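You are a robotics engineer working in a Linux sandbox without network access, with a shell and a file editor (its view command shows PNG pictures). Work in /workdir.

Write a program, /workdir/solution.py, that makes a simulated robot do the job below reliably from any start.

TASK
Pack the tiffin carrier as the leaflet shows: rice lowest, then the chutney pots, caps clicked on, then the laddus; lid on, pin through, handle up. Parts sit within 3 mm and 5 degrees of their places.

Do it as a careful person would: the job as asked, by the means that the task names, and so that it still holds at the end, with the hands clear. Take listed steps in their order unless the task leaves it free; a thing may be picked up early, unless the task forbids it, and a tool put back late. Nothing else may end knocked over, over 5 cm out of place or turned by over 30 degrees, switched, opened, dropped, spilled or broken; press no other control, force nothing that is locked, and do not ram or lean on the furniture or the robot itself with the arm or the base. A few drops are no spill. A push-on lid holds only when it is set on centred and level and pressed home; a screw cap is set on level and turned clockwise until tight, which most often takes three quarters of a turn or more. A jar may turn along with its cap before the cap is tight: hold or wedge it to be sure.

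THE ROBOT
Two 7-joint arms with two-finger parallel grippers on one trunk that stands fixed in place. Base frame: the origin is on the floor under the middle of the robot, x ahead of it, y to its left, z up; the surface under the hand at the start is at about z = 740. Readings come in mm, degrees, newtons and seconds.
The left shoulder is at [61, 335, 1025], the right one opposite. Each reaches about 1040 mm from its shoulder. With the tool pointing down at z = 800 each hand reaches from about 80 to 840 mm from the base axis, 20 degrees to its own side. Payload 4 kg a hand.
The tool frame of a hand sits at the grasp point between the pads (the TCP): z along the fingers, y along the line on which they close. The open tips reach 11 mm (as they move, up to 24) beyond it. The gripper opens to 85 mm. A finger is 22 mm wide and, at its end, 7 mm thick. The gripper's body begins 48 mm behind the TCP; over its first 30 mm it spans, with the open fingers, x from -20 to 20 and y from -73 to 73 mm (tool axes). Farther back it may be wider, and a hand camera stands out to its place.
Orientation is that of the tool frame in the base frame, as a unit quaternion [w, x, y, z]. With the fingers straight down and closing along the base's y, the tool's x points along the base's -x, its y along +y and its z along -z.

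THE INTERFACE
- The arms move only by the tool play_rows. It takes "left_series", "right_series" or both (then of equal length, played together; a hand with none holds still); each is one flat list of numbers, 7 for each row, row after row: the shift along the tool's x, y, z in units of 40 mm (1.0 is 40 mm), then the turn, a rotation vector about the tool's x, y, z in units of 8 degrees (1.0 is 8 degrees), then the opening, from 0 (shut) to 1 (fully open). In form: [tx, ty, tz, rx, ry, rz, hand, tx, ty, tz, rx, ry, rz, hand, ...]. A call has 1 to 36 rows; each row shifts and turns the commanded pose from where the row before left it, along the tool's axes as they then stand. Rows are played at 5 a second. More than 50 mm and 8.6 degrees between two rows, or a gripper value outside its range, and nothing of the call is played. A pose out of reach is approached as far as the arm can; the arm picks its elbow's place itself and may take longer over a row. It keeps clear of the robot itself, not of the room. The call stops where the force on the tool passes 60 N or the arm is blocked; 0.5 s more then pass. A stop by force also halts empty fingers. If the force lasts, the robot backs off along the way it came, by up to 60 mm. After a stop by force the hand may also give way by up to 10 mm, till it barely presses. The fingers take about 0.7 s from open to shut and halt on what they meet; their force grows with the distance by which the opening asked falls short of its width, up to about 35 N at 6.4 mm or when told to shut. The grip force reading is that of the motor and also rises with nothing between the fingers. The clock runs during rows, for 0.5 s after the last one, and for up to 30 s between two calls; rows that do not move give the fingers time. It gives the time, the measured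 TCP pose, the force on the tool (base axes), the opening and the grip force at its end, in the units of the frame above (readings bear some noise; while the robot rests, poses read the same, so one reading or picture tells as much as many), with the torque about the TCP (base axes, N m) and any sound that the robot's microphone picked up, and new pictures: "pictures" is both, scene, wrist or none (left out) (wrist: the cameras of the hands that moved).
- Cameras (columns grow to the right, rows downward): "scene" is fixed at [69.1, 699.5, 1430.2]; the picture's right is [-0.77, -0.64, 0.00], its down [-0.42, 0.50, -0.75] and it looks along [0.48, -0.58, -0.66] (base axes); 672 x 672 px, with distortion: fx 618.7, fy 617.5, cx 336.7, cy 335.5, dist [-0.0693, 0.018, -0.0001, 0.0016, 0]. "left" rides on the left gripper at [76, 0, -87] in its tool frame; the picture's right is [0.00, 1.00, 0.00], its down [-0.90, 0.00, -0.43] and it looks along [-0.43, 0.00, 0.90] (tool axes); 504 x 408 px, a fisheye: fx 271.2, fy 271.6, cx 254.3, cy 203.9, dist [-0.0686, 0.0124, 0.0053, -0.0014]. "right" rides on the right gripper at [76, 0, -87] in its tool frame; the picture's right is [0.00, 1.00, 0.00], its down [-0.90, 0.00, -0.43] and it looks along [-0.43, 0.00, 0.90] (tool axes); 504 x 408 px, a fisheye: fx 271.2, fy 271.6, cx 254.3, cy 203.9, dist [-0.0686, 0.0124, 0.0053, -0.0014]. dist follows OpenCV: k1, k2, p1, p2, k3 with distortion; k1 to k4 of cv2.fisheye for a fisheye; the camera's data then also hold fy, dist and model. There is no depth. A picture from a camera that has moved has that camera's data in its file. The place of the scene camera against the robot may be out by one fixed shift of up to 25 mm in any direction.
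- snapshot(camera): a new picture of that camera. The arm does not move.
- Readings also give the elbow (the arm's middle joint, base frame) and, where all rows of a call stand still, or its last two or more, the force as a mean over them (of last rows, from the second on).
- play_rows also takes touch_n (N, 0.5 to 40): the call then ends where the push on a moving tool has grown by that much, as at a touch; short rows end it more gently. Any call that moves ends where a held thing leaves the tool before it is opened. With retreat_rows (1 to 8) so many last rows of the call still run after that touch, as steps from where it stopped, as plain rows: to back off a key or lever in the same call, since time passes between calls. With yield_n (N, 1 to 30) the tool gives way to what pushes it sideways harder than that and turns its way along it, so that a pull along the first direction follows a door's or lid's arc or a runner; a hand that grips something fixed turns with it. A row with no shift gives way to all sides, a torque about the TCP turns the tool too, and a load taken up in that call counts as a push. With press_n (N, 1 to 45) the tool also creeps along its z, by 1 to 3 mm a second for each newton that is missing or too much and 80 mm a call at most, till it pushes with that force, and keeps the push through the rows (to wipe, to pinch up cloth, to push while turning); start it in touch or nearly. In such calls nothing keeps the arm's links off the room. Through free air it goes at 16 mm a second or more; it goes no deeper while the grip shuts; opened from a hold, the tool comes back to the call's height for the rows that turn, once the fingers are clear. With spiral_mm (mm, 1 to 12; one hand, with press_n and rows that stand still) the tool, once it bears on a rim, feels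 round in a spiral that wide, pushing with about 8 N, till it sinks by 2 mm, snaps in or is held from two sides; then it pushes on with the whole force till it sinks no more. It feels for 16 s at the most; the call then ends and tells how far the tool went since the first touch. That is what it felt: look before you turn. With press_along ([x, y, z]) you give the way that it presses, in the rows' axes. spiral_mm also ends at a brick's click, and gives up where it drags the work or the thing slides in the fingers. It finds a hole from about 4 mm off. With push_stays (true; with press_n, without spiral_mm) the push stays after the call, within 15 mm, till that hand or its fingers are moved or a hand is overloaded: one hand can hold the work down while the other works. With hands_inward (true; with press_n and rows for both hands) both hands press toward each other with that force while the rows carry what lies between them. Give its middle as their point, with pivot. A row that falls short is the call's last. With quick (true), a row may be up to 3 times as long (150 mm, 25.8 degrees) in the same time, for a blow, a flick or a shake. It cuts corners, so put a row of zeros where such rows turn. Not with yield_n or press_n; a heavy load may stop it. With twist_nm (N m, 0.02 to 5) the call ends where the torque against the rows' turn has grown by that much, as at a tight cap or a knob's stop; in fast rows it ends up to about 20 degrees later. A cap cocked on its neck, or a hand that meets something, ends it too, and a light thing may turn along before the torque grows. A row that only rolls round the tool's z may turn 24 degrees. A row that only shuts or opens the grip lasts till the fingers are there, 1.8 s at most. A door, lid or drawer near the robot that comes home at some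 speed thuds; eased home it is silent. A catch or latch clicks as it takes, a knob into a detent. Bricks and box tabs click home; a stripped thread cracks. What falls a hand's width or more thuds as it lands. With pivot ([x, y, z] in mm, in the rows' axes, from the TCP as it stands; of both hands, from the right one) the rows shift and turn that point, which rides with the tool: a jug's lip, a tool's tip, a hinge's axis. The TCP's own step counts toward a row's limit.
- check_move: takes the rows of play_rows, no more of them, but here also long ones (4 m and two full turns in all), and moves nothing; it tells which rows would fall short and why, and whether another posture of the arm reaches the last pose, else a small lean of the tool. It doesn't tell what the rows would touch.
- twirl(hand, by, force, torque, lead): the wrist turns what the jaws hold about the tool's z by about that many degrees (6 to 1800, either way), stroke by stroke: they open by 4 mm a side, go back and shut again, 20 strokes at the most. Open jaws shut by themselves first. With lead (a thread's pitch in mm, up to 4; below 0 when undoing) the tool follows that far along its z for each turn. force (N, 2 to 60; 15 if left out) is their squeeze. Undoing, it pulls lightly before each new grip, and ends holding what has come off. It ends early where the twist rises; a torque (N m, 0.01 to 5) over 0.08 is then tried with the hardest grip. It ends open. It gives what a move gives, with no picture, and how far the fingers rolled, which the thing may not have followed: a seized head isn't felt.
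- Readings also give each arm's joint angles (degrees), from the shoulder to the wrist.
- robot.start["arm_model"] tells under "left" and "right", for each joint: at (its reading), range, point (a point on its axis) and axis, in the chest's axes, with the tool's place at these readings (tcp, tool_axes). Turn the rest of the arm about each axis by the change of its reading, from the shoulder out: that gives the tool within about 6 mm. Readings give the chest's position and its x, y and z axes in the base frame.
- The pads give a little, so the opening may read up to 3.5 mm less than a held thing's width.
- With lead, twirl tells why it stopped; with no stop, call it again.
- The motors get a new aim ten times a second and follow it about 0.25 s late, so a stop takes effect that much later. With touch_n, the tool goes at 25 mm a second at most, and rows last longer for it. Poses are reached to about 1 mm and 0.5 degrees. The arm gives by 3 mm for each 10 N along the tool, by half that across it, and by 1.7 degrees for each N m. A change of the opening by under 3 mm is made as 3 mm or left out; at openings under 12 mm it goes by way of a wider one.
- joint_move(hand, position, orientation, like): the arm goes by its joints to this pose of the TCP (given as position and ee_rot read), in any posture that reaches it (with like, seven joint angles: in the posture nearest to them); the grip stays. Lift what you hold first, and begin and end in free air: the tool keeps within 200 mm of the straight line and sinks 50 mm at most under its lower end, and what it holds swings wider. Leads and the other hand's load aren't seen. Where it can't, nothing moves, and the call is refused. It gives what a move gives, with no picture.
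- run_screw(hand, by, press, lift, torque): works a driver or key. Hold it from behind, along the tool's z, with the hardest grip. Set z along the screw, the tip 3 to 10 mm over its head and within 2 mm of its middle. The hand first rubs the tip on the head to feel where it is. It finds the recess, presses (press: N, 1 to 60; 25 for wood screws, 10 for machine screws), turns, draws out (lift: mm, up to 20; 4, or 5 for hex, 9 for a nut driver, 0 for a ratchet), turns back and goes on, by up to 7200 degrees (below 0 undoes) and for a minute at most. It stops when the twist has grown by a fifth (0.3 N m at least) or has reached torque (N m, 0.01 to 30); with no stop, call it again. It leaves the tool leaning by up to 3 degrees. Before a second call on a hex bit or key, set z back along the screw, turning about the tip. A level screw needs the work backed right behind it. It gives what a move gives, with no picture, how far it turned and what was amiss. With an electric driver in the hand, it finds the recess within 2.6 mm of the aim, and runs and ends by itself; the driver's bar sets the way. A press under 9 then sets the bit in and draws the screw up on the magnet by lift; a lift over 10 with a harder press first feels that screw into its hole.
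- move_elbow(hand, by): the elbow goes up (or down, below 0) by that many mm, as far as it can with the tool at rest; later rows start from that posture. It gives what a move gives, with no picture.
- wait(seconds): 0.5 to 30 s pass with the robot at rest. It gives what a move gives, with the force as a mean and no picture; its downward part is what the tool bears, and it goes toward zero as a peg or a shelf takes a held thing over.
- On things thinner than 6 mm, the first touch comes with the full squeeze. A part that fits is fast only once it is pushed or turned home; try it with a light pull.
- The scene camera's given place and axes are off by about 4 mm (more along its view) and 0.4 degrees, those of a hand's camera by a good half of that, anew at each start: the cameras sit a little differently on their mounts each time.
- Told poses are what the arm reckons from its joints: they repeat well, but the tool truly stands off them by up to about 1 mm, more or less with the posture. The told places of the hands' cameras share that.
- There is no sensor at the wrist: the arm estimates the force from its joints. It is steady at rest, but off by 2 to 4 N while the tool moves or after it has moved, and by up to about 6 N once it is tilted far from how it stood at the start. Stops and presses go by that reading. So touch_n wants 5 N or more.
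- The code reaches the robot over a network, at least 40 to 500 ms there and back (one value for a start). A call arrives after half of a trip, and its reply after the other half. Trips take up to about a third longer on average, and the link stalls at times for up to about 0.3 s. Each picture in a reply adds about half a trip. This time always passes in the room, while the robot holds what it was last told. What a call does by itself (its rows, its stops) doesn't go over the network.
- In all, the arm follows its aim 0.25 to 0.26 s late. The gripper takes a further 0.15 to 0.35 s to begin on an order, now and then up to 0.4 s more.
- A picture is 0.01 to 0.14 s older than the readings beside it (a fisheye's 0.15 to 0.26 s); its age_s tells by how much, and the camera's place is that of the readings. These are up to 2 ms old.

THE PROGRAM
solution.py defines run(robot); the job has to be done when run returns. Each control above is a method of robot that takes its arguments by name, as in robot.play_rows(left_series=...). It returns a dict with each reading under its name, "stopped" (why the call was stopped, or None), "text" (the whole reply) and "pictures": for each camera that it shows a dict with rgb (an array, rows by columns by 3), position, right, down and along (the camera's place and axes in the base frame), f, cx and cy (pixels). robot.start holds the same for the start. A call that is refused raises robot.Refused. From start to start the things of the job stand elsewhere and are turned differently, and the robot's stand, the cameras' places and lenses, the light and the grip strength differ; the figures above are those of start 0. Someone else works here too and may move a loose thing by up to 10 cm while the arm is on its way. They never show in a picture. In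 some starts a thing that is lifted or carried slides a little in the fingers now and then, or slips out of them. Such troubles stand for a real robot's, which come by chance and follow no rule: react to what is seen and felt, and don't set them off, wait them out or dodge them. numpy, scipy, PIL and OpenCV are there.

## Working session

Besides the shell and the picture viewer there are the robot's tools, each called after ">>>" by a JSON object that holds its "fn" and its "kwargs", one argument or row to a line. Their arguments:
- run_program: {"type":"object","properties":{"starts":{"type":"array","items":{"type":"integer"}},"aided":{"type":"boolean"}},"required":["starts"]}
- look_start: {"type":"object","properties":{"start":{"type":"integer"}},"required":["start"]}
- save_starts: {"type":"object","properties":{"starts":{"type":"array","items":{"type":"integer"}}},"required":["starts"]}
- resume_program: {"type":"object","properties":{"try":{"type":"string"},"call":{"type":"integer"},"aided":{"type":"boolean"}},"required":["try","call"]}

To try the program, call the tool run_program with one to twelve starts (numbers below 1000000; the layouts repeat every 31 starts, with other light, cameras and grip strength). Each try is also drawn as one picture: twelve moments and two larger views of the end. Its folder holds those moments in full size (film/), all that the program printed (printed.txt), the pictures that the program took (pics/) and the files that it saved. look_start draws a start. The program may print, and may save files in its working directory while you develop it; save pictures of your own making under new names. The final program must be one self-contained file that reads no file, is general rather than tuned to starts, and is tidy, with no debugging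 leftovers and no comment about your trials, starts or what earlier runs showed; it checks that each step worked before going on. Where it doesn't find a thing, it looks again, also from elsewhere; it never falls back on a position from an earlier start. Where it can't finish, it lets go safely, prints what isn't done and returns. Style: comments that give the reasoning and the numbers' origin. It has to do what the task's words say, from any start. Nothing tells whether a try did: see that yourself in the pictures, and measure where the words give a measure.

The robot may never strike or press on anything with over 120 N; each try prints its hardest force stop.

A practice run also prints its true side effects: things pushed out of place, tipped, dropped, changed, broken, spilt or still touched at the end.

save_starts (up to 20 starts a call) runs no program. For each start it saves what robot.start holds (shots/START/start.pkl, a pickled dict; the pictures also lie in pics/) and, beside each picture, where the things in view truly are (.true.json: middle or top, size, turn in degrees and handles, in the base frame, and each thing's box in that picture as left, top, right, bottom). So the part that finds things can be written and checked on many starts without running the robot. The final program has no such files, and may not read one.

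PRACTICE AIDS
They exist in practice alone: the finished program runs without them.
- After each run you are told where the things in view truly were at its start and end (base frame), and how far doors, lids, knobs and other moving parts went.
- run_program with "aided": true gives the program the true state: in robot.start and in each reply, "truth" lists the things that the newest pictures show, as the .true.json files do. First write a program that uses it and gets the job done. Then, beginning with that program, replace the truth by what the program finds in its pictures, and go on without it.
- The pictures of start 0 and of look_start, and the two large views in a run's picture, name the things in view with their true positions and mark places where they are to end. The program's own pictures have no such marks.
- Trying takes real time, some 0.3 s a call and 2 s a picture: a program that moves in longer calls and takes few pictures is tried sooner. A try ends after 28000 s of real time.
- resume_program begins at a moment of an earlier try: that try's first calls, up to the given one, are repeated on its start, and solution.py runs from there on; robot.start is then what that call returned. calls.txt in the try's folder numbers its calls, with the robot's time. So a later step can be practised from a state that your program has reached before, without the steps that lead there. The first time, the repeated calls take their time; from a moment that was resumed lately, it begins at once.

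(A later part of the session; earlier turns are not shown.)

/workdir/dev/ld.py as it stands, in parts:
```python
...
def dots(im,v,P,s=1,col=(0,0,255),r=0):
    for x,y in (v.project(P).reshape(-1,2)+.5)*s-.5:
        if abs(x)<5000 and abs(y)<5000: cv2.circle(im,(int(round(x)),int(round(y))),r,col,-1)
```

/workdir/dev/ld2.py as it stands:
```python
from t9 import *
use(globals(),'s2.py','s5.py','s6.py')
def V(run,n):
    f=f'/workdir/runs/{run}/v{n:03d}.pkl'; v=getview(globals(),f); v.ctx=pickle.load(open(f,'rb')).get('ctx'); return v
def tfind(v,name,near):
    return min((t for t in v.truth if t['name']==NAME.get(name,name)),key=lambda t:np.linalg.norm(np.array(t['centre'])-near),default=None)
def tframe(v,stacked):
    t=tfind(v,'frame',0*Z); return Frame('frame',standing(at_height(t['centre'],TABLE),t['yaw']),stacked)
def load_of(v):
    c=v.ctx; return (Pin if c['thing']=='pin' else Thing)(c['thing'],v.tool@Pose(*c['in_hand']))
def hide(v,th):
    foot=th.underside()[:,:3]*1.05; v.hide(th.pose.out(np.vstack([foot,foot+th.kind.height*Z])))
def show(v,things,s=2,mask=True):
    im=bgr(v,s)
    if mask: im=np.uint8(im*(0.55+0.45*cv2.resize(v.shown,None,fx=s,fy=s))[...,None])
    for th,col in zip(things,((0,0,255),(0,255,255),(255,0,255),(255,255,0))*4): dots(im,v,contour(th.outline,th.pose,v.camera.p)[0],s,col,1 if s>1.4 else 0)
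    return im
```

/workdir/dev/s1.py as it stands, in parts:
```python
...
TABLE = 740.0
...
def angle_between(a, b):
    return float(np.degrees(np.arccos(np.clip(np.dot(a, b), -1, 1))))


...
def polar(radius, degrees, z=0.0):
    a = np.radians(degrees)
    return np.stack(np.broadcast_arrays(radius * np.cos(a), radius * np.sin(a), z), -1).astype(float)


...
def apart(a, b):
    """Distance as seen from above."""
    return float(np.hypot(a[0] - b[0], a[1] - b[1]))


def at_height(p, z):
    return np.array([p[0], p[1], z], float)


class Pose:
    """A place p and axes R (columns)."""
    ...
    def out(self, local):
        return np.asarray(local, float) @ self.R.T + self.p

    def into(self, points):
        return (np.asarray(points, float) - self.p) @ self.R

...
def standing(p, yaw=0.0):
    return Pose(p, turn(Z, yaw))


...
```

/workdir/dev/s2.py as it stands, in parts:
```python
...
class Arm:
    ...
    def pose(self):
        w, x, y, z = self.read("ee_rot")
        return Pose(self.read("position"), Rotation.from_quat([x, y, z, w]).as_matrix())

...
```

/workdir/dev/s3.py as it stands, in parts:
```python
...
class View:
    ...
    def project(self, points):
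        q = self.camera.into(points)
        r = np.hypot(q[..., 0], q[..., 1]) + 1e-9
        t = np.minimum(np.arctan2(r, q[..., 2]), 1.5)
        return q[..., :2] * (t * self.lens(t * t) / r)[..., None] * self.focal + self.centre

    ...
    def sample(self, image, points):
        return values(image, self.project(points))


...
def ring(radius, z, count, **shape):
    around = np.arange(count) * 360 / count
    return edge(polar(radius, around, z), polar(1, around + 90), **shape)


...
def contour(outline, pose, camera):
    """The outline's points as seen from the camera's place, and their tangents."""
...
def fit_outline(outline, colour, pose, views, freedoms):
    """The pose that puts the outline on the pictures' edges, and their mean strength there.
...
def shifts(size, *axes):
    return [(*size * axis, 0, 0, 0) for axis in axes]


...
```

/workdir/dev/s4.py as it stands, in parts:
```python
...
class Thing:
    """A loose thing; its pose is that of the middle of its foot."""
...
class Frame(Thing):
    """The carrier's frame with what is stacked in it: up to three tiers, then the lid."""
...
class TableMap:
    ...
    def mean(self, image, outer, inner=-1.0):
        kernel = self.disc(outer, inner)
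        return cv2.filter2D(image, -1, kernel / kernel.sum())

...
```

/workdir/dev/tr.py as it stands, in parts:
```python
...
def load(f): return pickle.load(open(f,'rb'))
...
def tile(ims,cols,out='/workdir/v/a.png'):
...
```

View /workdir/v/a.png

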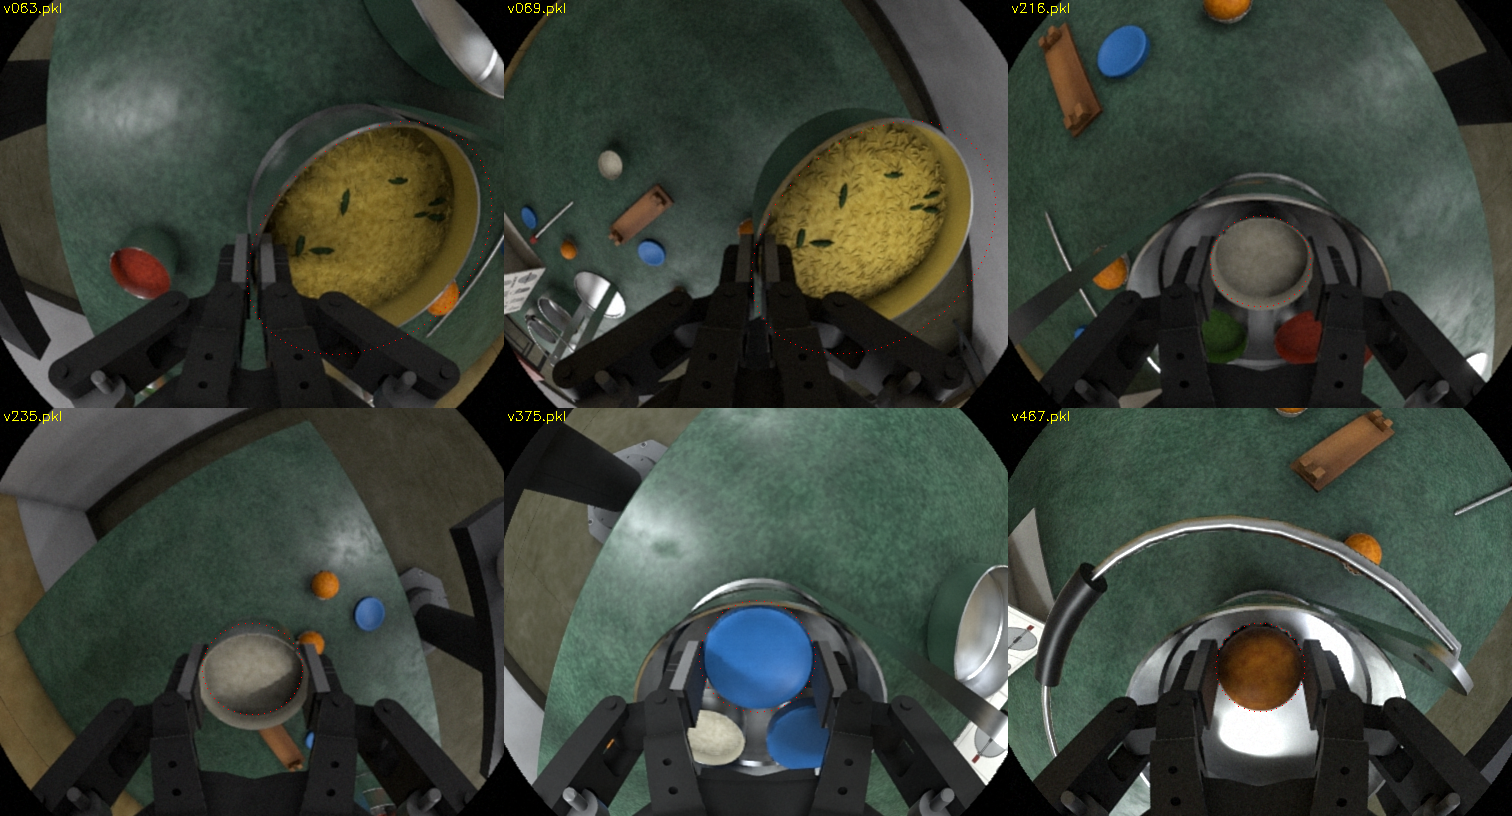

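```bash
cd /workdir/dev; cat > t21.py <<'E'
from ld2 import *
import collections
def loaded():
    for run in ('024_start1','024_start2','024_start3','024_start26'):
        for f in sorted(glob.glob(f'/workdir/runs/{run}/v*.pkl')):
            d=pickle.load(open(f,'rb')); c=d['ctx']
            if c and c.get('in_hand') and c['thing'] not in('frame',None): yield run,int(f.split('/v')[-1][:-4])
def mid(th): return th.pose.out(Z*{'laddu':19.5,'cap':6,'tier':27.3}.get(th.shape,th.kind.height/2))
def track(th,v,mode):
    y=v.tool.R[:,1]; x=np.cross(y,Z); up=th.outline[0,2]*th.pose.R[:,2]
    tilt=lambda s,a:(*-np.cross(np.radians(s)*a,up),*s*a)
    fr={'xz':shifts(6,x)+shifts(16,Z),'xyz':shifts(6,x)+shifts(2,y)+shifts(16,Z),'xzt':shifts(6,x)+shifts(16,Z)+[tilt(5,y)],
        'xyzt':shifts(6,x)+shifts(2,y)+shifts(16,Z)+[tilt(5,y)]}[mode]
    return fit_outline(th.outline,th.kind.border if th.shape!='pot' else None,th.pose,[v],fr)
if __name__=='__main__':
  R=collections.defaultdict(list)
  for run,n in loaded():
    v=V(run,n); th=load_of(v); t=tfind(v,th.name,mid(th)); 
    if t is None: continue
    c=np.array(t['centre']); y=v.tool.R[:,1]; A=np.array([np.cross(y,Z),y,Z]); p0=th.pose
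    R[th.name,'none'].append((*A@(mid(th)-c),0,0,0))
    for mode in('xz','xyz','xzt','xyzt'):
        th.pose=p0; t0=time.time(); th.pose,s=track(th,v,mode); e=A@(mid(th)-c); ti=angle_between(th.pose.R[:,2],Z)
        R[th.name,mode].append((*e,ti-t.get('tilt',0),s,time.time()-t0))
        if np.abs(e).max()>2.5: print(run,n,th.name,mode,e,f'{ti:.1f}',t.get('tilt'),f'{s:.2f}')
  for k in sorted(R):
    a=np.array(R[k]); print(k,len(a),'mean',a.mean(0)[:4],'sd',a.std(0)[:4],f's {a[:,4].min():.2f} {a[:,4].mean():.2f}')
E
python3 t21.py
```

```text
024_start1 78 rice tier xz [ 2.9  0.3 -1.9] 0.2 1 0.37
024_start1 78 rice tier xyz [ 3.1  2.5 -3.2] 0.2 1 0.43
024_start1 78 rice tier xyzt [ 2.5  2.  -2.9] 1.5 1 0.44
024_start1 82 rice tier xyz [ 1.6  1.8 -4.6] 0.1 1 0.46
024_start1 82 rice tier xzt [ 2.6 -0.  -2.9] 2.0 1 0.46
024_start1 82 rice tier xyzt [ 3.1  1.8 -4.2] 1.3 1 0.48
024_start1 89 rice tier xz [ 3.3  0.8 -2.7] 0.3 1 0.46
024_start1 89 rice tier xyz [ 3.   2.1 -3.9] 0.3 1 0.51
024_start1 89 rice tier xzt [ 3.3  0.8 -2.6] 1.6 1 0.49
024_start1 139 rice tier xz [ 2.5  0.6 -2.9] 0.2 1 0.39
024_start1 139 rice tier xyz [ 3.   3.2 -4.7] 0.2 1 0.46
024_start1 139 rice tier xzt [ 2.   0.6 -2.8] 1.3 1 0.43
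024_start1 139 rice tier xyzt [ 2.4  2.3 -4.1] 1.0 1 0.45
024_start1 143 rice tier xz [ 1.3  0.9 -3.1] 0.2 1 0.42
024_start1 143 rice tier xyz [ 3.   2.8 -4.2] 0.2 1 0.46
024_start1 143 rice tier xzt [ 2.2  0.9 -2.9] 1.6 1 0.46
024_start1 143 rice tier xyzt [ 2.3  1.5 -3.4] 1.3 1 0.47
024_start1 196 green pot xz [ 2.8  0.5 -1.1] 0.0 0 0.46
024_start1 196 green pot xyz [ 2.8  1.  -1.3] 0.0 0 0.49
024_start1 196 green pot xzt [ 2.8  0.5 -0.7] 0.7 0 0.47
024_start1 196 green pot xyzt [ 2.6  1.  -1.2] 0.3 0 0.49
024_start1 199 green pot xzt [ 3.2  0.8 -1.2] 1.8 0 0.47
024_start1 301 white pot xyz [  5.3   0.2 -16. ] 0.3 1 0.33
024_start1 301 white pot xzt [  3.5  -0.1 -13.9] 3.8 1 0.36
024_start1 301 white pot xyzt [  3.4   0.1 -14.1] 4.2 1 0.37
024_start1 304 white pot xyz [ 0.5  0.  -9. ] 0.1 1 0.34
024_start1 304 white pot xzt [ 0.5 -0.1 -9.2] 0.3 1 0.34
024_start1 304 white pot xyzt [  1.1   0.3 -10.1] 0.5 1 0.35
024_start1 336 cap xyz [-4.6  1.   9.7] 0.1 0 0.37
024_start1 336 cap xzt [ 2.9  0.4 -3.7] 2.6 0 0.41
024_start1 336 cap xyzt [-2.7  1.2  7.2] 3.9 0 0.40
024_start1 375 cap xz [ 2.8  0.4 -4.6] 0.1 0 0.51
024_start1 375 cap xyz [ 3.1  1.3 -5.2] 0.1 0 0.56
024_start1 375 cap xzt [ 3.1  0.4 -4.6] 2.0 0 0.52
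024_start1 375 cap xyzt [ 3.1  1.4 -5.2] 0.1 0 0.56
024_start1 432 cap xz [ 1.3  0.4 -3.9] 0.3 0 0.56
024_start1 432 cap xyz [ 1.3  0.8 -3.9] 0.3 0 0.61
024_start1 432 cap xzt [ 1.3  0.4 -3.3] 1.8 0 0.57
024_start1 432 cap xyzt [ 1.3  0.8 -4. ] 0.3 0 0.61
024_start1 508 cap xyz [ 2.5  0.9 -2.7] 0.1 0 0.57
024_start1 508 cap xyzt [ 2.5  0.9 -2.5] 0.2 0 0.57
024_start1 511 cap xz [ 3.2  0.6 -3.2] 0.2 0 0.54
024_start1 511 cap xyz [ 3.2  1.  -3.1] 0.2 0 0.60
024_start1 511 cap xzt [ 3.2  0.6 -3.5] 1.4 0 0.55
024_start1 511 cap xyzt [ 3.2  1.1 -3.4] 1.9 0 0.60
024_start1 518 cap xyzt [ 0.9  0.8 -2.7] 1.3 0 0.68
024_start1 570 cap xz [ 3.2  0.2 -4.4] 0.2 0 0.51
024_start1 570 cap xyz [ 3.2  0.7 -4.3] 0.2 0 0.55
024_start1 570 cap xzt [ 3.2  0.2 -4.5] 0.4 0 0.51
024_start1 570 cap xyzt [ 3.2  0.7 -4.7] 1.5 0 0.55
024_start1 595 tier xyzt [ 3.  -0.  -3.1] 2.4 1 0.40
024_start2 59 rice tier xz [ 3.9 -0.3 -4.7] 0.3 1 0.39
024_start2 59 rice tier xyz [ 5.3  2.6 -6.5] 0.3 1 0.46
024_start2 59 rice tier xzt [ 4.2 -0.3 -4.4] 1.6 1 0.43
024_start2 59 rice tier xyzt [ 2.7  2.  -4.1] 2.7 1 0.44
024_start2 63 rice tier xz [ 3.  -0.3 -1.5] 0.3 1 0.44
024_start2 63 rice tier xyz [ 3.   0.9 -2.6] 0.3 1 0.47
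024_start2 63 rice tier xzt [ 2.  -0.3 -3. ] 2.3 1 0.44
024_start2 63 rice tier xyzt [ 3.2  1.3 -2.8] 0.5 1 0.49
024_start2 69 rice tier xz [ 4.   2.9 -1.8] 0.4 4 0.28
024_start2 69 rice tier xyz [ 4.2  1.8 -3.6] 0.4 4 0.39
024_start2 69 rice tier xzt [ 4.7  2.9 -4.6] 1.2 4 0.40
024_start2 69 rice tier xyzt [ 4.2  4.3 -6.8] 0.2 4 0.47
024_start2 117 rice tier xz [ 3.3 -0.4 -4.1] 0.5 1 0.39
024_start2 117 rice tier xyz [ 4.7  2.  -5.5] 0.5 1 0.45
024_start2 117 rice tier xzt [ 3.7 -0.4 -3.9] 1.4 1 0.43
024_start2 117 rice tier xyzt [ 4.2  1.3 -4.9] 0.9 1 0.43
024_start2 121 rice tier xz [ 2.9 -0.5 -1. ] 0.2 1 0.45
024_start2 121 rice tier xyz [ 3.6  1.1 -5.4] 0.2 1 0.47
024_start2 121 rice tier xzt [ 2.9 -0.5 -0.9] 0.0 1 0.45
024_start2 121 rice tier xyzt [ 3.9  1.1 -5.4] 0.2 1 0.48
024_start2 159 green pot xyzt [ 2.5 -0.2 -0.8] 1.3 1 0.47
024_start2 181 red pot xz [ 2.5 -0.4 -3.2] 0.1 0 0.53
024_start2 181 red pot xyz [ 2.5 -0.  -2.7] 0.1 0 0.57
024_start2 181 red pot xzt [ 2.6 -0.4 -3.4] 0.1 0 0.53
024_start2 181 red pot xyzt [ 2.5 -0.1 -2.9] 0.5 0 0.57
024_start2 216 white pot xyzt [-5.3 -0.  -2.6] 2.2 2 0.26
024_start2 223 white pot xyz [  5.2  -0.1 -19.3] 0.1 3 0.36
024_start2 223 white pot xzt [  4.5  -0.7 -18.9] 2.1 3 0.34
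024_start2 223 white pot xyzt [  3.4  -0.2 -16.7] 3.5 3 0.38
024_start2 229 white pot xyz [  4.9   1.4 -19.4] 0.3 3 0.35
024_start2 229 white pot xzt [  3.6   1.  -17.3] 2.1 3 0.36
024_start2 229 white pot xyzt [  3.4   1.3 -17.4] 3.3 3 0.38
024_start2 235 white pot xyzt [  4.2   1.2 -17.7] 2.7 3 0.32
024_start2 241 white pot xz [  7.1  -1.1 -20.9] 0.6 4 0.32
024_start2 241 white pot xyz [  7.4  -1.2 -21.5] 0.6 4 0.32
024_start2 241 white pot xzt [  6.   -1.1 -19.2] 3.2 4 0.33
024_start2 241 white pot xyzt [  5.3  -0.9 -18.2] 4.4 4 0.35
024_start2 247 white pot xyz [  6.    1.2 -20.4] 0.1 3 0.34
024_start2 247 white pot xzt [  4.4   0.7 -17.7] 3.0 3 0.36
024_start2 247 white pot xyzt [  4.3   1.2 -17.8] 3.3 3 0.37
024_start2 254 white pot xyz [  5.3   0.6 -19.9] 0.3 3 0.31
024_start2 254 white pot xzt [  4.2   0.2 -18.1] 1.6 3 0.32
024_start2 254 white pot xyzt [  4.1   0.5 -18.5] 2.0 3 0.32
024_start2 261 white pot xz [  6.   -1.3 -21. ] 0.4 4 0.31
024_start2 261 white pot xyz [  6.4  -1.6 -21.7] 0.4 4 0.32
024_start2 261 white pot xzt [  5.   -1.3 -19.4] 2.9 4 0.34
024_start2 261 white pot xyzt [  4.2  -1.  -18.2] 4.1 4 0.37
024_start2 268 white pot xyz [  5.8   1.2 -20.5] 0.1 3 0.35
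024_start2 268 white pot xzt [  4.3   0.4 -17.9] 3.5 3 0.35
024_start2 268 white pot xyzt [  4.7   1.  -19. ] 2.1 3 0.36
024_start2 280 white pot xz [  6.6  -1.3 -20.7] 0.2 4 0.31
024_start2 280 white pot xyz [  6.6  -1.1 -20.6] 0.2 4 0.32
024_start2 280 white pot xzt [  5.6  -1.3 -19.6] 2.3 4 0.33
024_start2 280 white pot xyzt [  4.7  -0.9 -18. ] 3.5 4 0.35
024_start2 286 white pot xyz [  5.8   1.1 -19.3] 0.4 3 0.34
024_start2 286 white pot xzt [  4.6   0.8 -17.5] 2.4 3 0.36
024_start2 286 white pot xyzt [  4.5   1.2 -17.7] 2.7 3 0.36
024_start2 335 white pot xyz [  4.6   0.6 -17. ] 0.3 1 0.33
024_start2 335 white pot xzt [  2.7   0.4 -14.6] 3.4 1 0.36
024_start2 335 white pot xyzt [  2.1   0.4 -13.8] 4.1 1 0.37
024_start2 371 cap xz [ 1.6 -0.6 -3.4] 0.3 0 0.44
024_start2 371 cap xyz [ 1.5 -0.6 -3.4] 0.3 0 0.44
024_start2 371 cap xzt [-4.1 -0.7  7.6] 4.5 0 0.40
024_start2 371 cap xyzt [-3.7  0.1  7.3] 4.7 0 0.44
024_start2 394 cap xz [ 2.3 -0.9 -3.5] 0.1 0 0.59
024_start2 394 cap xyz [ 2.2 -0.5 -3.3] 0.1 0 0.63
024_start2 394 cap xzt [ 2.3 -0.9 -3.6] 0.1 0 0.59
024_start2 394 cap xyzt [ 2.2 -0.5 -3.4] 0.3 0 0.63
024_start2 397 cap xz [ 3.3 -1.2 -4.6] 0.3 0 0.54
024_start2 397 cap xyz [ 3.3 -0.9 -4.5] 0.3 0 0.56
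024_start2 397 cap xzt [ 3.4 -1.2 -4.5] 0.5 0 0.54
024_start2 397 cap xyzt [ 3.3 -0.9 -4.3] 0.6 0 0.56
024_start2 441 cap xz [ 1.3 -1.2 -3.4] 0.5 1 0.58
024_start2 441 cap xyz [ 1.3 -0.5 -4.2] 0.5 1 0.67
024_start2 441 cap xzt [ 1.2 -1.2 -3. ] 1.8 1 0.58
024_start2 441 cap xyzt [ 1.3 -0.4 -3.8] 1.7 1 0.67
024_start2 458 cap xz [ 0.8 -0.7 -3.1] 0.2 0 0.43
024_start2 458 cap xyz [ 1.4  0.4 -4.4] 0.2 0 0.54
024_start2 458 cap xzt [ 0.7 -0.7 -2.8] 0.5 0 0.43
024_start2 458 cap xyzt [ 1.4  0.3 -4. ] 0.8 0 0.54
024_start2 461 cap xz [ 2.4 -0.4 -5.7] 0.2 0 0.52
024_start2 461 cap xyz [ 2.2  0.  -5.5] 0.2 0 0.53
024_start2 461 cap xzt [ 2.4 -0.4 -5.3] 1.4 0 0.52
024_start2 461 cap xyzt [ 2.1  0.1 -5.2] 0.3 0 0.53
024_start3 77 rice tier xyz [ 2.   2.5 -3.5] 0.5 0 0.52
024_start3 77 rice tier xyzt [ 1.5  1.6 -3.2] 1.4 0 0.47
024_start3 81 rice tier xz [ 1.6  0.5 -2.8] 0.2 1 0.44
024_start3 81 rice tier xyz [ 2.2  3.4 -4.5] 0.2 1 0.54
024_start3 81 rice tier xzt [ 1.4  0.5 -2.6] 1.4 1 0.45
024_start3 81 rice tier xyzt [ 1.9  3.  -4.4] 0.8 1 0.53
024_start3 87 rice tier xz [ 2.7 -0.5 -1.9] 0.2 1 0.47
024_start3 87 rice tier xyz [ 4.   1.9 -2.8] 0.2 1 0.52
024_start3 87 rice tier xzt [ 2.8 -0.5 -1.6] 0.3 1 0.47
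024_start3 87 rice tier xyzt [ 3.8  2.  -3.1] 0.7 1 0.53
024_start3 135 rice tier xyz [ 1.8  1.3 -3. ] 0.1 1 0.46
024_start3 135 rice tier xyzt [ 1.7  2.3 -3.7] 0.2 1 0.51
024_start3 139 rice tier xyz [ 1.9  1.3 -3.3] 0.1 1 0.47
024_start3 139 rice tier xyzt [ 2.   2.7 -4.3] 0.2 1 0.53
024_start3 145 rice tier xz [ 3.2 -1.  -1.2] 0.4 1 0.46
024_start3 145 rice tier xyz [ 3.3 -1.2 -1.1] 0.4 1 0.46
024_start3 145 rice tier xzt [ 3.6 -1.  -0.9] 0.8 1 0.47
024_start3 145 rice tier xyzt [ 3.1  0.3 -1.8] 1.8 1 0.48
024_start3 193 rice tier xyz [ 2.2  2.9 -3.4] 0.5 1 0.53
024_start3 197 rice tier xz [ 0.4  0.6 -2.6] 0.2 1 0.43
024_start3 197 rice tier xyz [ 2.3  3.4 -3.9] 0.2 1 0.51
024_start3 197 rice tier xyzt [ 1.7  2.  -3.1] 1.3 1 0.48
024_start3 293 white pot xz [  1.9   0.3 -14. ] 0.2 0 0.41
024_start3 293 white pot xyz [  2.    0.5 -14.4] 0.2 0 0.41
024_start3 293 white pot xzt [  0.7   0.3 -12.4] 3.0 0 0.43
024_start3 293 white pot xyzt [  1.    0.4 -13.1] 1.9 0 0.42
024_start3 296 white pot xyz [  2.6  -0.2 -14.4] 0.2 1 0.47
024_start3 296 white pot xzt [  1.2  -0.4 -12.2] 2.4 1 0.49
024_start3 296 white pot xyzt [  1.   -0.3 -12. ] 2.9 1 0.50
024_start3 326 cap xyz [ 2.6 -1.9 -2.6] 0.4 1 0.63
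024_start3 326 cap xzt [ 2.5 -1.7 -2.6] 1.3 1 0.61
024_start3 326 cap xyzt [ 2.6 -1.9 -3.1] 2.0 1 0.64
024_start3 329 cap xz [ 3.3 -2.  -4.2] 0.3 0 0.58
024_start3 329 cap xyz [ 3.4 -2.1 -4.5] 0.3 0 0.58
024_start3 329 cap xzt [ 3.4 -2.  -4.3] 1.7 0 0.59
024_start3 329 cap xyzt [ 3.3 -2.1 -4.1] 1.7 0 0.59
024_start3 377 cap xz [ 0.8  0.2 -3.2] 0.2 0 0.55
024_start3 377 cap xyz [ 0.7 -0.2 -3. ] 0.2 0 0.57
024_start3 377 cap xzt [ 0.8  0.2 -3.3] 0.7 0 0.54
024_start3 377 cap xyzt [ 0.7 -0.2 -3.2] 0.4 0 0.57
024_start3 404 cap xz [ 3.5  1.6 -2.7] 0.4 1 0.54
024_start3 404 cap xyz [ 3.4  1.5 -2.6] 0.4 1 0.55
024_start3 404 cap xzt [ 3.4  1.6 -2.6] 0.8 1 0.54
024_start3 404 cap xyzt [ 3.5  1.5 -2.9] 0.7 1 0.54
024_start3 467 laddu xz [ 5.  -0.4 -9.2] 0.3 2 0.54
024_start3 467 laddu xyz [ 5.1 -0.6 -9.2] 0.3 2 0.55
024_start3 467 laddu xzt [ 5.1 -0.4 -9.3] 0.3 2 0.54
024_start3 467 laddu xyzt [ 5.  -0.6 -9.3] 0.3 2 0.55
024_start26 76 rice tier xz [ 0.7 -0.6 -2.8] 0.4 1 0.40
024_start26 76 rice tier xyz [ 2.8  2.4 -4.2] 0.4 1 0.51
024_start26 76 rice tier xzt [ 1.7 -0.6 -2.6] 2.2 1 0.46
024_start26 76 rice tier xyzt [ 2.3  2.6 -4.6] 1.2 1 0.54
024_start26 80 rice tier xyzt [ 1.8  0.5 -3.9] 1.5 1 0.49
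024_start26 120 green pot xzt [ 2.6  0.3 -1.6] 0.4 0 0.60
024_start26 177 white pot xyzt [  1.7   1.  -13.3] 2.7 0 0.40
024_start26 180 white pot xyz [  3.1   1.3 -15.6] 0.2 0 0.46
024_start26 180 white pot xzt [  1.9   1.2 -13.9] 2.4 0 0.47
024_start26 180 white pot xyzt [  2.2   1.3 -14.5] 1.8 0 0.47
024_start26 251 cap xz [-0.7  0.4 -2.7] 0.4 1 0.61
024_start26 251 cap xyz [-0.5  0.7 -3. ] 0.4 1 0.65
024_start26 251 cap xzt [-0.7  0.4 -2.8] 0.5 1 0.62
024_start26 251 cap xyzt [-0.5  0.7 -2.8] 1.0 1 0.65
024_start26 254 cap xz [ 1.1 -1.4 -5. ] 0.2 0 0.52
024_start26 254 cap xyz [ 1.1 -1.  -4.7] 0.2 0 0.55
024_start26 254 cap xzt [ 1.1 -1.4 -5. ] 0.6 0 0.52
024_start26 254 cap xyzt [ 1.1 -1.  -4.8] 0.4 0 0.55
024_start26 262 cap xzt [ 1.6  0.9 -2.6] 1.9 1 0.68
024_start26 312 cap xz [-0.2 -1.  -3.8] 0.1 0 0.60
024_start26 312 cap xyz [-0.2 -0.5 -4. ] 0.1 0 0.63
024_start26 312 cap xzt [-0.3 -1.  -3.9] 0.6 0 0.59
024_start26 312 cap xyzt [-0.  -0.6 -3.7] 1.6 0 0.63
024_start26 315 cap xz [ 0.5 -0.9 -5.2] 0.1 0 0.48
024_start26 315 cap xyz [ 0.1 -0.2 -4. ] 0.1 0 0.55
024_start26 315 cap xzt [ 0.6 -0.9 -4.8] 1.8 0 0.49
024_start26 315 cap xyzt [ 0.3 -0.3 -3.9] 2.2 0 0.58
024_start26 350 cap xz [ 2.2  1.3 -3.9] 0.3 0 0.44
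024_start26 350 cap xyz [ 1.8  1.7 -3.3] 0.3 0 0.46
024_start26 350 cap xzt [ 2.1  1.3 -4. ] 0.2 0 0.44
024_start26 350 cap xyzt [ 1.7  1.7 -3.5] 0.6 0 0.46
024_start26 353 cap xz [ 1.9  1.3 -3.5] 0.3 0 0.51
024_start26 353 cap xyz [ 1.8  1.7 -3.2] 0.3 0 0.55
024_start26 353 cap xzt [ 1.9  1.3 -3.4] 0.7 0 0.51
024_start26 353 cap xyzt [ 1.9  1.7 -2.9] 0.8 0 0.55
024_start26 424 laddu xz [ 0.6  0.2 -4.4] 0.1 0 0.59
024_start26 424 laddu xyz [ 0.5  0.8 -4. ] 0.1 0 0.63
024_start26 424 laddu xzt [ 0.6  0.2 -4.4] 0.1 0 0.59
024_start26 424 laddu xyzt [ 0.4  0.9 -3.9] 0.3 0 0.63
024_start26 428 laddu xz [ 3.9  0.5 -9.5] 0.1 0 0.54
024_start26 428 laddu xyz [ 3.9  0.7 -9.8] 0.1 0 0.56
024_start26 428 laddu xzt [ 4.   0.5 -9.6] 0.7 0 0.54
024_start26 428 laddu xyzt [ 3.8  0.8 -9.6] 0.3 0 0.56
024_start26 462 laddu xz [ 0.1 -0.5 -5.6] 0.3 0 0.61
024_start26 462 laddu xyz [ 0.  -0.2 -5.3] 0.3 0 0.61
024_start26 462 laddu xzt [ 0.1 -0.5 -5.5] 0.3 0 0.61
024_start26 462 laddu xyzt [ 0.1 -0.2 -5.4] 0.6 0 0.61
024_start26 465 laddu xz [ 2.6 -1.2 -9.5] 0.3 0 0.48
024_start26 465 laddu xyz [ 2.5 -0.6 -9.5] 0.3 0 0.50
024_start26 465 laddu xzt [ 2.5 -1.2 -9.6] 0.5 0 0.48
024_start26 465 laddu xyzt [ 2.5 -0.7 -9.7] 0.7 0 0.50
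024_start26 483 laddu xz [-1.1  0.1 -3.8] 0.3 1 0.56
024_start26 483 laddu xyz [-1.1  0.6 -4.2] 0.3 1 0.60
024_start26 483 laddu xzt [-1.1  0.1 -3.8] 0.9 1 0.56
024_start26 483 laddu xyzt [-1.1  0.6 -4. ] 0.6 1 0.60
024_start26 486 laddu xz [-0.5 -0.4 -4.3] 0.3 2 0.61
024_start26 486 laddu xyz [-0.7  0.1 -4.5] 0.3 2 0.63
024_start26 486 laddu xzt [-0.6 -0.4 -4.4] 0.9 2 0.60
024_start26 486 laddu xyzt [-0.6  0.1 -4.5] 0.2 2 0.63
024_start26 518 laddu xz [-0.2  0.9 -3.9] 0.5 1 0.56
024_start26 518 laddu xyz [-0.1  1.5 -4.1] 0.5 1 0.61
024_start26 518 laddu xzt [-0.2  0.9 -4. ] 0.7 1 0.57
024_start26 518 laddu xyzt [-0.1  1.5 -4.1] 0.2 1 0.61
024_start26 521 laddu xz [ 2.3  0.7 -7.6] 0.2 1 0.55
024_start26 521 laddu xyz [ 2.3  1.2 -7.6] 0.2 1 0.60
024_start26 521 laddu xzt [ 2.3  0.7 -7.6] 0.2 1 0.55
024_start26 521 laddu xyzt [ 2.4  1.2 -7.6] 0.4 1 0.61
('cap', 'none') 34 mean [ 0.2 -0.1  0.8  0. ] sd [0.9 0.8 0.4 0. ] s 0.00 0.00
('cap', 'xyz') 34 mean [ 1.3  0.3 -2.6 -0. ] sd [1.5 0.9 2.5 0.6] s 0.37 0.59
('cap', 'xyzt') 34 mean [ 1.3  0.3 -2.4  0.9] sd [1.6 0.9 2.7 1.2] s 0.40 0.59
('cap', 'xz') 34 mean [ 1.5 -0.1 -2.9 -0. ] sd [1.1 0.8 1.4 0.6] s 0.39 0.55
('cap', 'xzt') 34 mean [ 1.4 -0.1 -2.6  0.9] sd [1.5 0.8 2.2 1.1] s 0.40 0.55
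('green pot', 'none') 8 mean [1. 0. 0. 0.] sd [0.5 0.5 0.3 0. ] s 0.00 0.00
('green pot', 'xyz') 8 mean [ 1.5  0.6 -0.2 -0.2] sd [0.8 0.6 0.7 0.5] s 0.48 0.54
('green pot', 'xyzt') 8 mean [ 2.   0.5 -0.6  0.6] sd [0.5 0.6 0.4 0.3] s 0.47 0.54
('green pot', 'xz') 8 mean [ 1.4  0.  -0.  -0.2] sd [1.1 0.5 1.  0.5] s 0.46 0.51
('green pot', 'xzt') 8 mean [ 2.1  0.  -0.7  0.7] sd [0.7 0.5 0.6 0.8] s 0.47 0.52
('laddu', 'none') 10 mean [-0.9 -0.   0.4  0. ] sd [1.3 0.6 0.4 0. ] s 0.00 0.00
('laddu', 'xyz') 10 mean [ 1.3  0.3 -6.  -0.6] sd [1.9 0.7 2.6 0.8] s 0.50 0.59
('laddu', 'xyzt') 10 mean [ 1.3  0.3 -6.  -0.5] sd [1.9 0.7 2.7 0.9] s 0.50 0.59
('laddu', 'xz') 10 mean [ 1.3 -0.  -6.  -0.6] sd [1.9 0.6 2.6 0.8] s 0.48 0.57
('laddu', 'xzt') 10 mean [ 1.3 -0.  -6.  -0.4] sd [1.9 0.6 2.6 0.8] s 0.48 0.57
('lid', 'none') 2 mean [ 0.2 -0.3 -0.1  0. ] sd [0.  0.2 0.2 0. ] s 0.00 0.00
('lid', 'xyz') 2 mean [ 0.5 -0.1  0.1 -0.2] sd [0.1 0.2 0.2 0.4] s 0.46 0.48
('lid', 'xyzt') 2 mean [ 0.3 -0.1  0.1 -0.1] sd [0.  0.2 0.2 0.3] s 0.46 0.48
('lid', 'xz') 2 mean [ 0.5 -0.3  0.  -0.2] sd [0.1 0.2 0.2 0.4] s 0.45 0.48
('lid', 'xzt') 2 mean [ 0.4 -0.3 -0.1 -0. ] sd [0.  0.2 0.2 0.3] s 0.45 0.48
('red pot', 'none') 8 mean [ 0.2 -0.2  0.2  0. ] sd [0.9 0.5 0.5 0. ] s 0.00 0.00
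('red pot', 'xyz') 8 mean [ 0.7  0.4 -1.  -0. ] sd [0.8 0.4 1.  0.3] s 0.56 0.58
('red pot', 'xyzt') 8 mean [ 0.8  0.4 -1.1  0.2] sd [0.8 0.5 0.9 0.4] s 0.56 0.58
('red pot', 'xz') 8 mean [ 0.5 -0.2 -0.7 -0. ] sd [0.9 0.5 1.3 0.3] s 0.52 0.56
('red pot', 'xzt') 8 mean [ 0.8 -0.2 -1.   0.5] sd [0.9 0.5 1.3 0.6] s 0.53 0.56
('rice tier', 'none') 20 mean [-0.2  0.   3.7  0. ] sd [0.9 0.8 4.4 0. ] s 0.00 0.00
('rice tier', 'xyz') 20 mean [ 3.   1.9 -3.8 -0.8] sd [1.  1.1 1.2 0.7] s 0.39 0.48
('rice tier', 'xyzt') 20 mean [ 2.5  1.9 -3.7 -0.1] sd [0.9 0.9 1.2 1.1] s 0.43 0.48
('rice tier', 'xz') 20 mean [ 2.   0.1 -2.2 -0.8] sd [1.3 0.9 1.  0.7] s 0.28 0.42
('rice tier', 'xzt') 20 mean [ 2.4  0.1 -2.4  0.3] sd [1.  0.9 1.1 1. ] s 0.40 0.45
('tier', 'none') 16 mean [-0.1 -0.2  0.4  0. ] sd [0.5 0.6 0.9 0. ] s 0.00 0.00
('tier', 'xyz') 16 mean [ 0.6  0.1 -0.4  0.1] sd [0.7 0.9 0.8 0.3] s 0.36 0.43
('tier', 'xyzt') 16 mean [ 0.9  0.2 -0.7  0.5] sd [0.9 0.6 0.9 0.5] s 0.34 0.44
('tier', 'xz') 16 mean [ 0.7 -0.2 -0.2  0.1] sd [0.7 0.6 0.8 0.3] s 0.36 0.43
('tier', 'xzt') 16 mean [ 0.7 -0.2 -0.1  0.3] sd [0.8 0.6 0.7 0.4] s 0.37 0.43
('white pot', 'none') 21 mean [ 0.8  0.1 -6.9  0. ] sd [0.5 0.7 6.2 0. ] s 0.00 0.00
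('white pot', 'xyz') 21 mean [  3.6   0.4 -12.8  -2. ] sd [2.4 0.9 8.6 1.3] s 0.31 0.39
('white pot', 'xyzt') 21 mean [  2.5   0.4 -13.    0.3] sd [2.3 0.7 6.4 1.6] s 0.26 0.38
('white pot', 'xz') 21 mean [ 1.6  0.1 -3.5 -2. ] sd [2.1 0.7 7.7 1.3] s 0.31 0.41
('white pot', 'xzt') 21 mean [  2.8   0.1 -11.6  -0.2] sd [1.9 0.7 7.6 1.7] s 0.32 0.39
```

```bash
cd /workdir/dev; cat > t22.py <<'E'
from t21 import *
R=collections.defaultdict(list)
L=[]
for run,n in loaded():
    v=V(run,n); th=load_of(v); t=tfind(v,th.name,mid(th))
    if t is None: continue
    c=np.array(t['centre']); p0=th.pose
    outs={'one':th.outline}
    if th.shape=='pot': 
        for r,z in((21,20),(21,22),(20.5,24)): outs[f'two{r},{z}']=np.vstack([th.outline,ring(r,z,48)])
    for k,o in outs.items():
      for b in {th.kind.border,None}:
        th.pose=p0; th.pose,s=fit_outline(o,b,p0,[v],shifts(20,Z)); e=(mid(th)-c)[2]
        R[th.name,k,str(b)].append((e,s))
for k in sorted(R):
    a=np.array(R[k]); print(k,len(a),f'med {np.median(a[:,0]):.1f} min {a[:,0].min():.1f} max {a[:,0].max():.1f} s {a[:,1].min():.2f} {a[:,1].mean():.2f}')
E
python3 t22.py
```

```text
('cap', 'one', 'None') 34 med -1.6 min -4.9 max 1.3 s 0.28 0.36
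('cap', 'one', 'blue') 34 med -1.0 min -3.0 max 1.3 s 0.31 0.46
('green pot', 'one', 'None') 8 med 0.7 min -0.3 max 1.0 s 0.46 0.51
('green pot', 'one', 'green') 8 med 0.1 min -1.3 max 0.8 s 0.36 0.44
('green pot', 'two20.5,24', 'None') 8 med 0.8 min -1.0 max 1.2 s 0.35 0.37
('green pot', 'two20.5,24', 'green') 8 med 0.8 min -2.5 max 2.3 s 0.24 0.25
('green pot', 'two21,20', 'None') 8 med 0.6 min -0.3 max 1.0 s 0.27 0.35
('green pot', 'two21,20', 'green') 8 med 0.1 min -1.1 max 7.2 s 0.20 0.25
('green pot', 'two21,22', 'None') 8 med 0.6 min -0.7 max 1.0 s 0.28 0.34
('green pot', 'two21,22', 'green') 8 med 0.2 min -2.2 max 5.6 s 0.21 0.26
('laddu', 'one', 'None') 10 med -1.8 min -4.5 max -0.4 s 0.42 0.50
('laddu', 'one', 'orange') 10 med -1.7 min -4.3 max 0.1 s 0.36 0.44
('lid', 'one', 'None') 2 med 0.1 min -0.1 max 0.3 s 0.44 0.47
('red pot', 'one', 'None') 8 med 0.3 min -2.2 max 1.5 s 0.52 0.55
('red pot', 'one', 'red') 8 med 0.5 min -1.5 max 1.4 s 0.32 0.45
('red pot', 'two20.5,24', 'None') 8 med -1.7 min -3.2 max 0.6 s 0.34 0.38
('red pot', 'two20.5,24', 'red') 8 med 0.5 min -10.1 max 1.2 s 0.15 0.21
('red pot', 'two21,20', 'None') 8 med 1.0 min -1.0 max 1.4 s 0.39 0.44
('red pot', 'two21,20', 'red') 8 med 0.2 min -6.7 max 1.4 s 0.20 0.28
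('red pot', 'two21,22', 'None') 8 med -0.7 min -2.2 max 0.7 s 0.40 0.44
('red pot', 'two21,22', 'red') 8 med 0.1 min -7.8 max 1.2 s 0.20 0.27
('rice tier', 'one', 'None') 20 med -2.5 min -4.2 max 5.7 s 0.17 0.32
('tier', 'one', 'None') 16 med 0.1 min -2.6 max 1.5 s 0.22 0.34
('white pot', 'one', 'None') 21 med 0.3 min -11.6 max 0.9 s 0.26 0.39
('white pot', 'two20.5,24', 'None') 21 med -0.1 min -11.3 max 0.6 s 0.23 0.28
('white pot', 'two21,20', 'None') 21 med -0.0 min -1.4 max 1.4 s 0.24 0.34
('white pot', 'two21,22', 'None') 21 med -0.0 min -2.0 max 1.0 s 0.22 0.31
```

```bash
cd /workdir/dev; cat > t23.py <<'E'
from t21 import *
R=collections.defaultdict(list)
POT={5:('green pot',90),6:('red pot',210),7:('white pot',330)}
for run,n in loaded():
    v=V(run,n); th=load_of(v); t=tfind(v,th.name,mid(th)); c=v.ctx
    if t is None or 'pack' not in c['who']: continue
    hover='sight_frame' not in c['who']; load=mid(th)-t['centre']
    if abs(load[2])>3: continue
    hide(v,th); F=Frame('frame',Pose(*c['frame'][:2]),c['frame'][2]); y=v.tool.R[:,1]; A=np.array([np.cross(y,Z),y])
    tf=tfind(v,'frame',0*Z)
    if tf is None: continue
    if F.stacked:
        ts=[t for t in v.truth if 'tier' in t['name'] and apart(t['centre'],F.pose.p)<10 and abs(t['centre'][2]-(TABLE+F.top-27))<8]
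        if not ts: continue
        base=np.array(ts[0]['centre'])
    else: base=np.array(tf['centre'])
    if hover:
        R[th.shape,'open'].append((*A@(F.pose.p-tf['centre']-load),0))
        p,s=fit_outline(F.rim,None,F.pose,[v],shifts(5,X,Y)); R[th.shape,'rim'].append((*A@(p.p-base-load),s))
    if th.shape=='cap':
        nm,slot=POT[c['done']]; P=Thing(nm,F.pose@standing(polar(36.5,slot,59))); tp=tfind(v,nm,P.pose.p)
        if tp is None or apart(tp['centre'],P.pose.p)>8: continue
        for k,o,b in(('one',P.outline,P.kind.border),('two',np.vstack([P.outline,ring(21,20,48)]),None)):
            p,s=fit_outline(o,b,P.pose,[v],shifts(6,X,Y)); vis=v.sample(v.shown,contour(o,p,v.camera.p)[0]).mean()
            R['pot',k,'hover' if hover else 'top'].append((*A@(p.p-tp['centre']-load),s,vis))
for k in sorted(R):
    a=np.array(R[k]); print(k,len(a),'mean',a.mean(0)[:2],'sd',a.std(0)[:2],f'max {np.hypot(a[:,0],a[:,1]).max():.1f} s {a[:,2].min():.2f} {a[:,2].mean():.2f}',a[:,3:].min(0))
E
python3 t23.py
```

```text
('cap', 'open') 15 mean [-0.2  0.3] sd [0.8 0.9] max 1.9 s 0.00 0.00 []
('cap', 'rim') 15 mean [1.  0.5] sd [0.9 0.4] max 3.0 s 0.31 0.42 []
('laddu', 'open') 5 mean [1.2 0.5] sd [0.8 0.3] max 2.6 s 0.00 0.00 []
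('laddu', 'rim') 5 mean [3.2 0.4] sd [0.8 0.5] max 4.3 s 0.42 0.44 []
('lid', 'open') 1 mean [-0.6  1.6] sd [0. 0.] max 1.7 s 0.00 0.00 []
('lid', 'rim') 1 mean [1.4 1.4] sd [0. 0.] max 2.0 s 0.00 0.00 []
('pot', 'one', 'hover') 15 mean [-0.8 -0.3] sd [1.6 1. ] max 3.3 s 0.00 0.00 [0.]
('pot', 'one', 'top') 15 mean [-0.7  0.1] sd [1.3 0.5] max 2.5 s 0.42 0.53 [0.8]
('pot', 'open') 12 mean [-1.   0.7] sd [0.5 0.9] max 2.8 s 0.00 0.00 []
('pot', 'rim') 12 mean [0.5 0.5] sd [0.8 0.7] max 2.9 s 0.26 0.40 []
('pot', 'two', 'hover') 15 mean [-0.9 -0.3] sd [1.4 1.1] max 3.3 s 0.00 0.01 [0.]
('pot', 'two', 'top') 15 mean [-0.6 -0.2] sd [1.3 0.8] max 2.5 s 0.32 0.43 [0.8]
('tier', 'open') 12 mean [-0.1  0.3] sd [0.8 1.1] max 2.0 s 0.00 0.00 []
('tier', 'rim') 12 mean [ 0.3 -0.1] sd [0.8 1.2] max 3.4 s 0.00 0.02 []
```

```bash
cd /workdir/dev; cat > t24.py <<'E'
from t21 import *
ims=[]
for run,n in (('024_start1',322),('024_start2',357),('024_start26',188)):
    v=V(run,n); th=[]
    for t in v.truth:
        if t['name']=='chutney pot' and t['centre'][2]>800: th.append(Thing('white pot',standing(at_height(t['centre'],TABLE+59))))
    F=tframe(v,2); s=4; im=bgr(v,s)
    for a in th: dots(im,v,contour(a.outline,a.pose,v.camera.p)[0],s,(0,255,255),0)
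    dots(im,v,contour(F.rim,F.pose,v.camera.p)[0],s,(0,0,255),1)
    x,y=(v.project(F.pose.out(Z*90))*s).astype(int); ims.append(im[max(y-290,0):y+290,max(x-290,0):x+290]); print(F.pose.into(v.camera.p))
tile(ims,3)
E
python3 t24.py
```

```text
[ 26.  -56.8 379.2]
[ 29.4 -49.3 379.7]
[ -0.2 -10.9 377.3]
```

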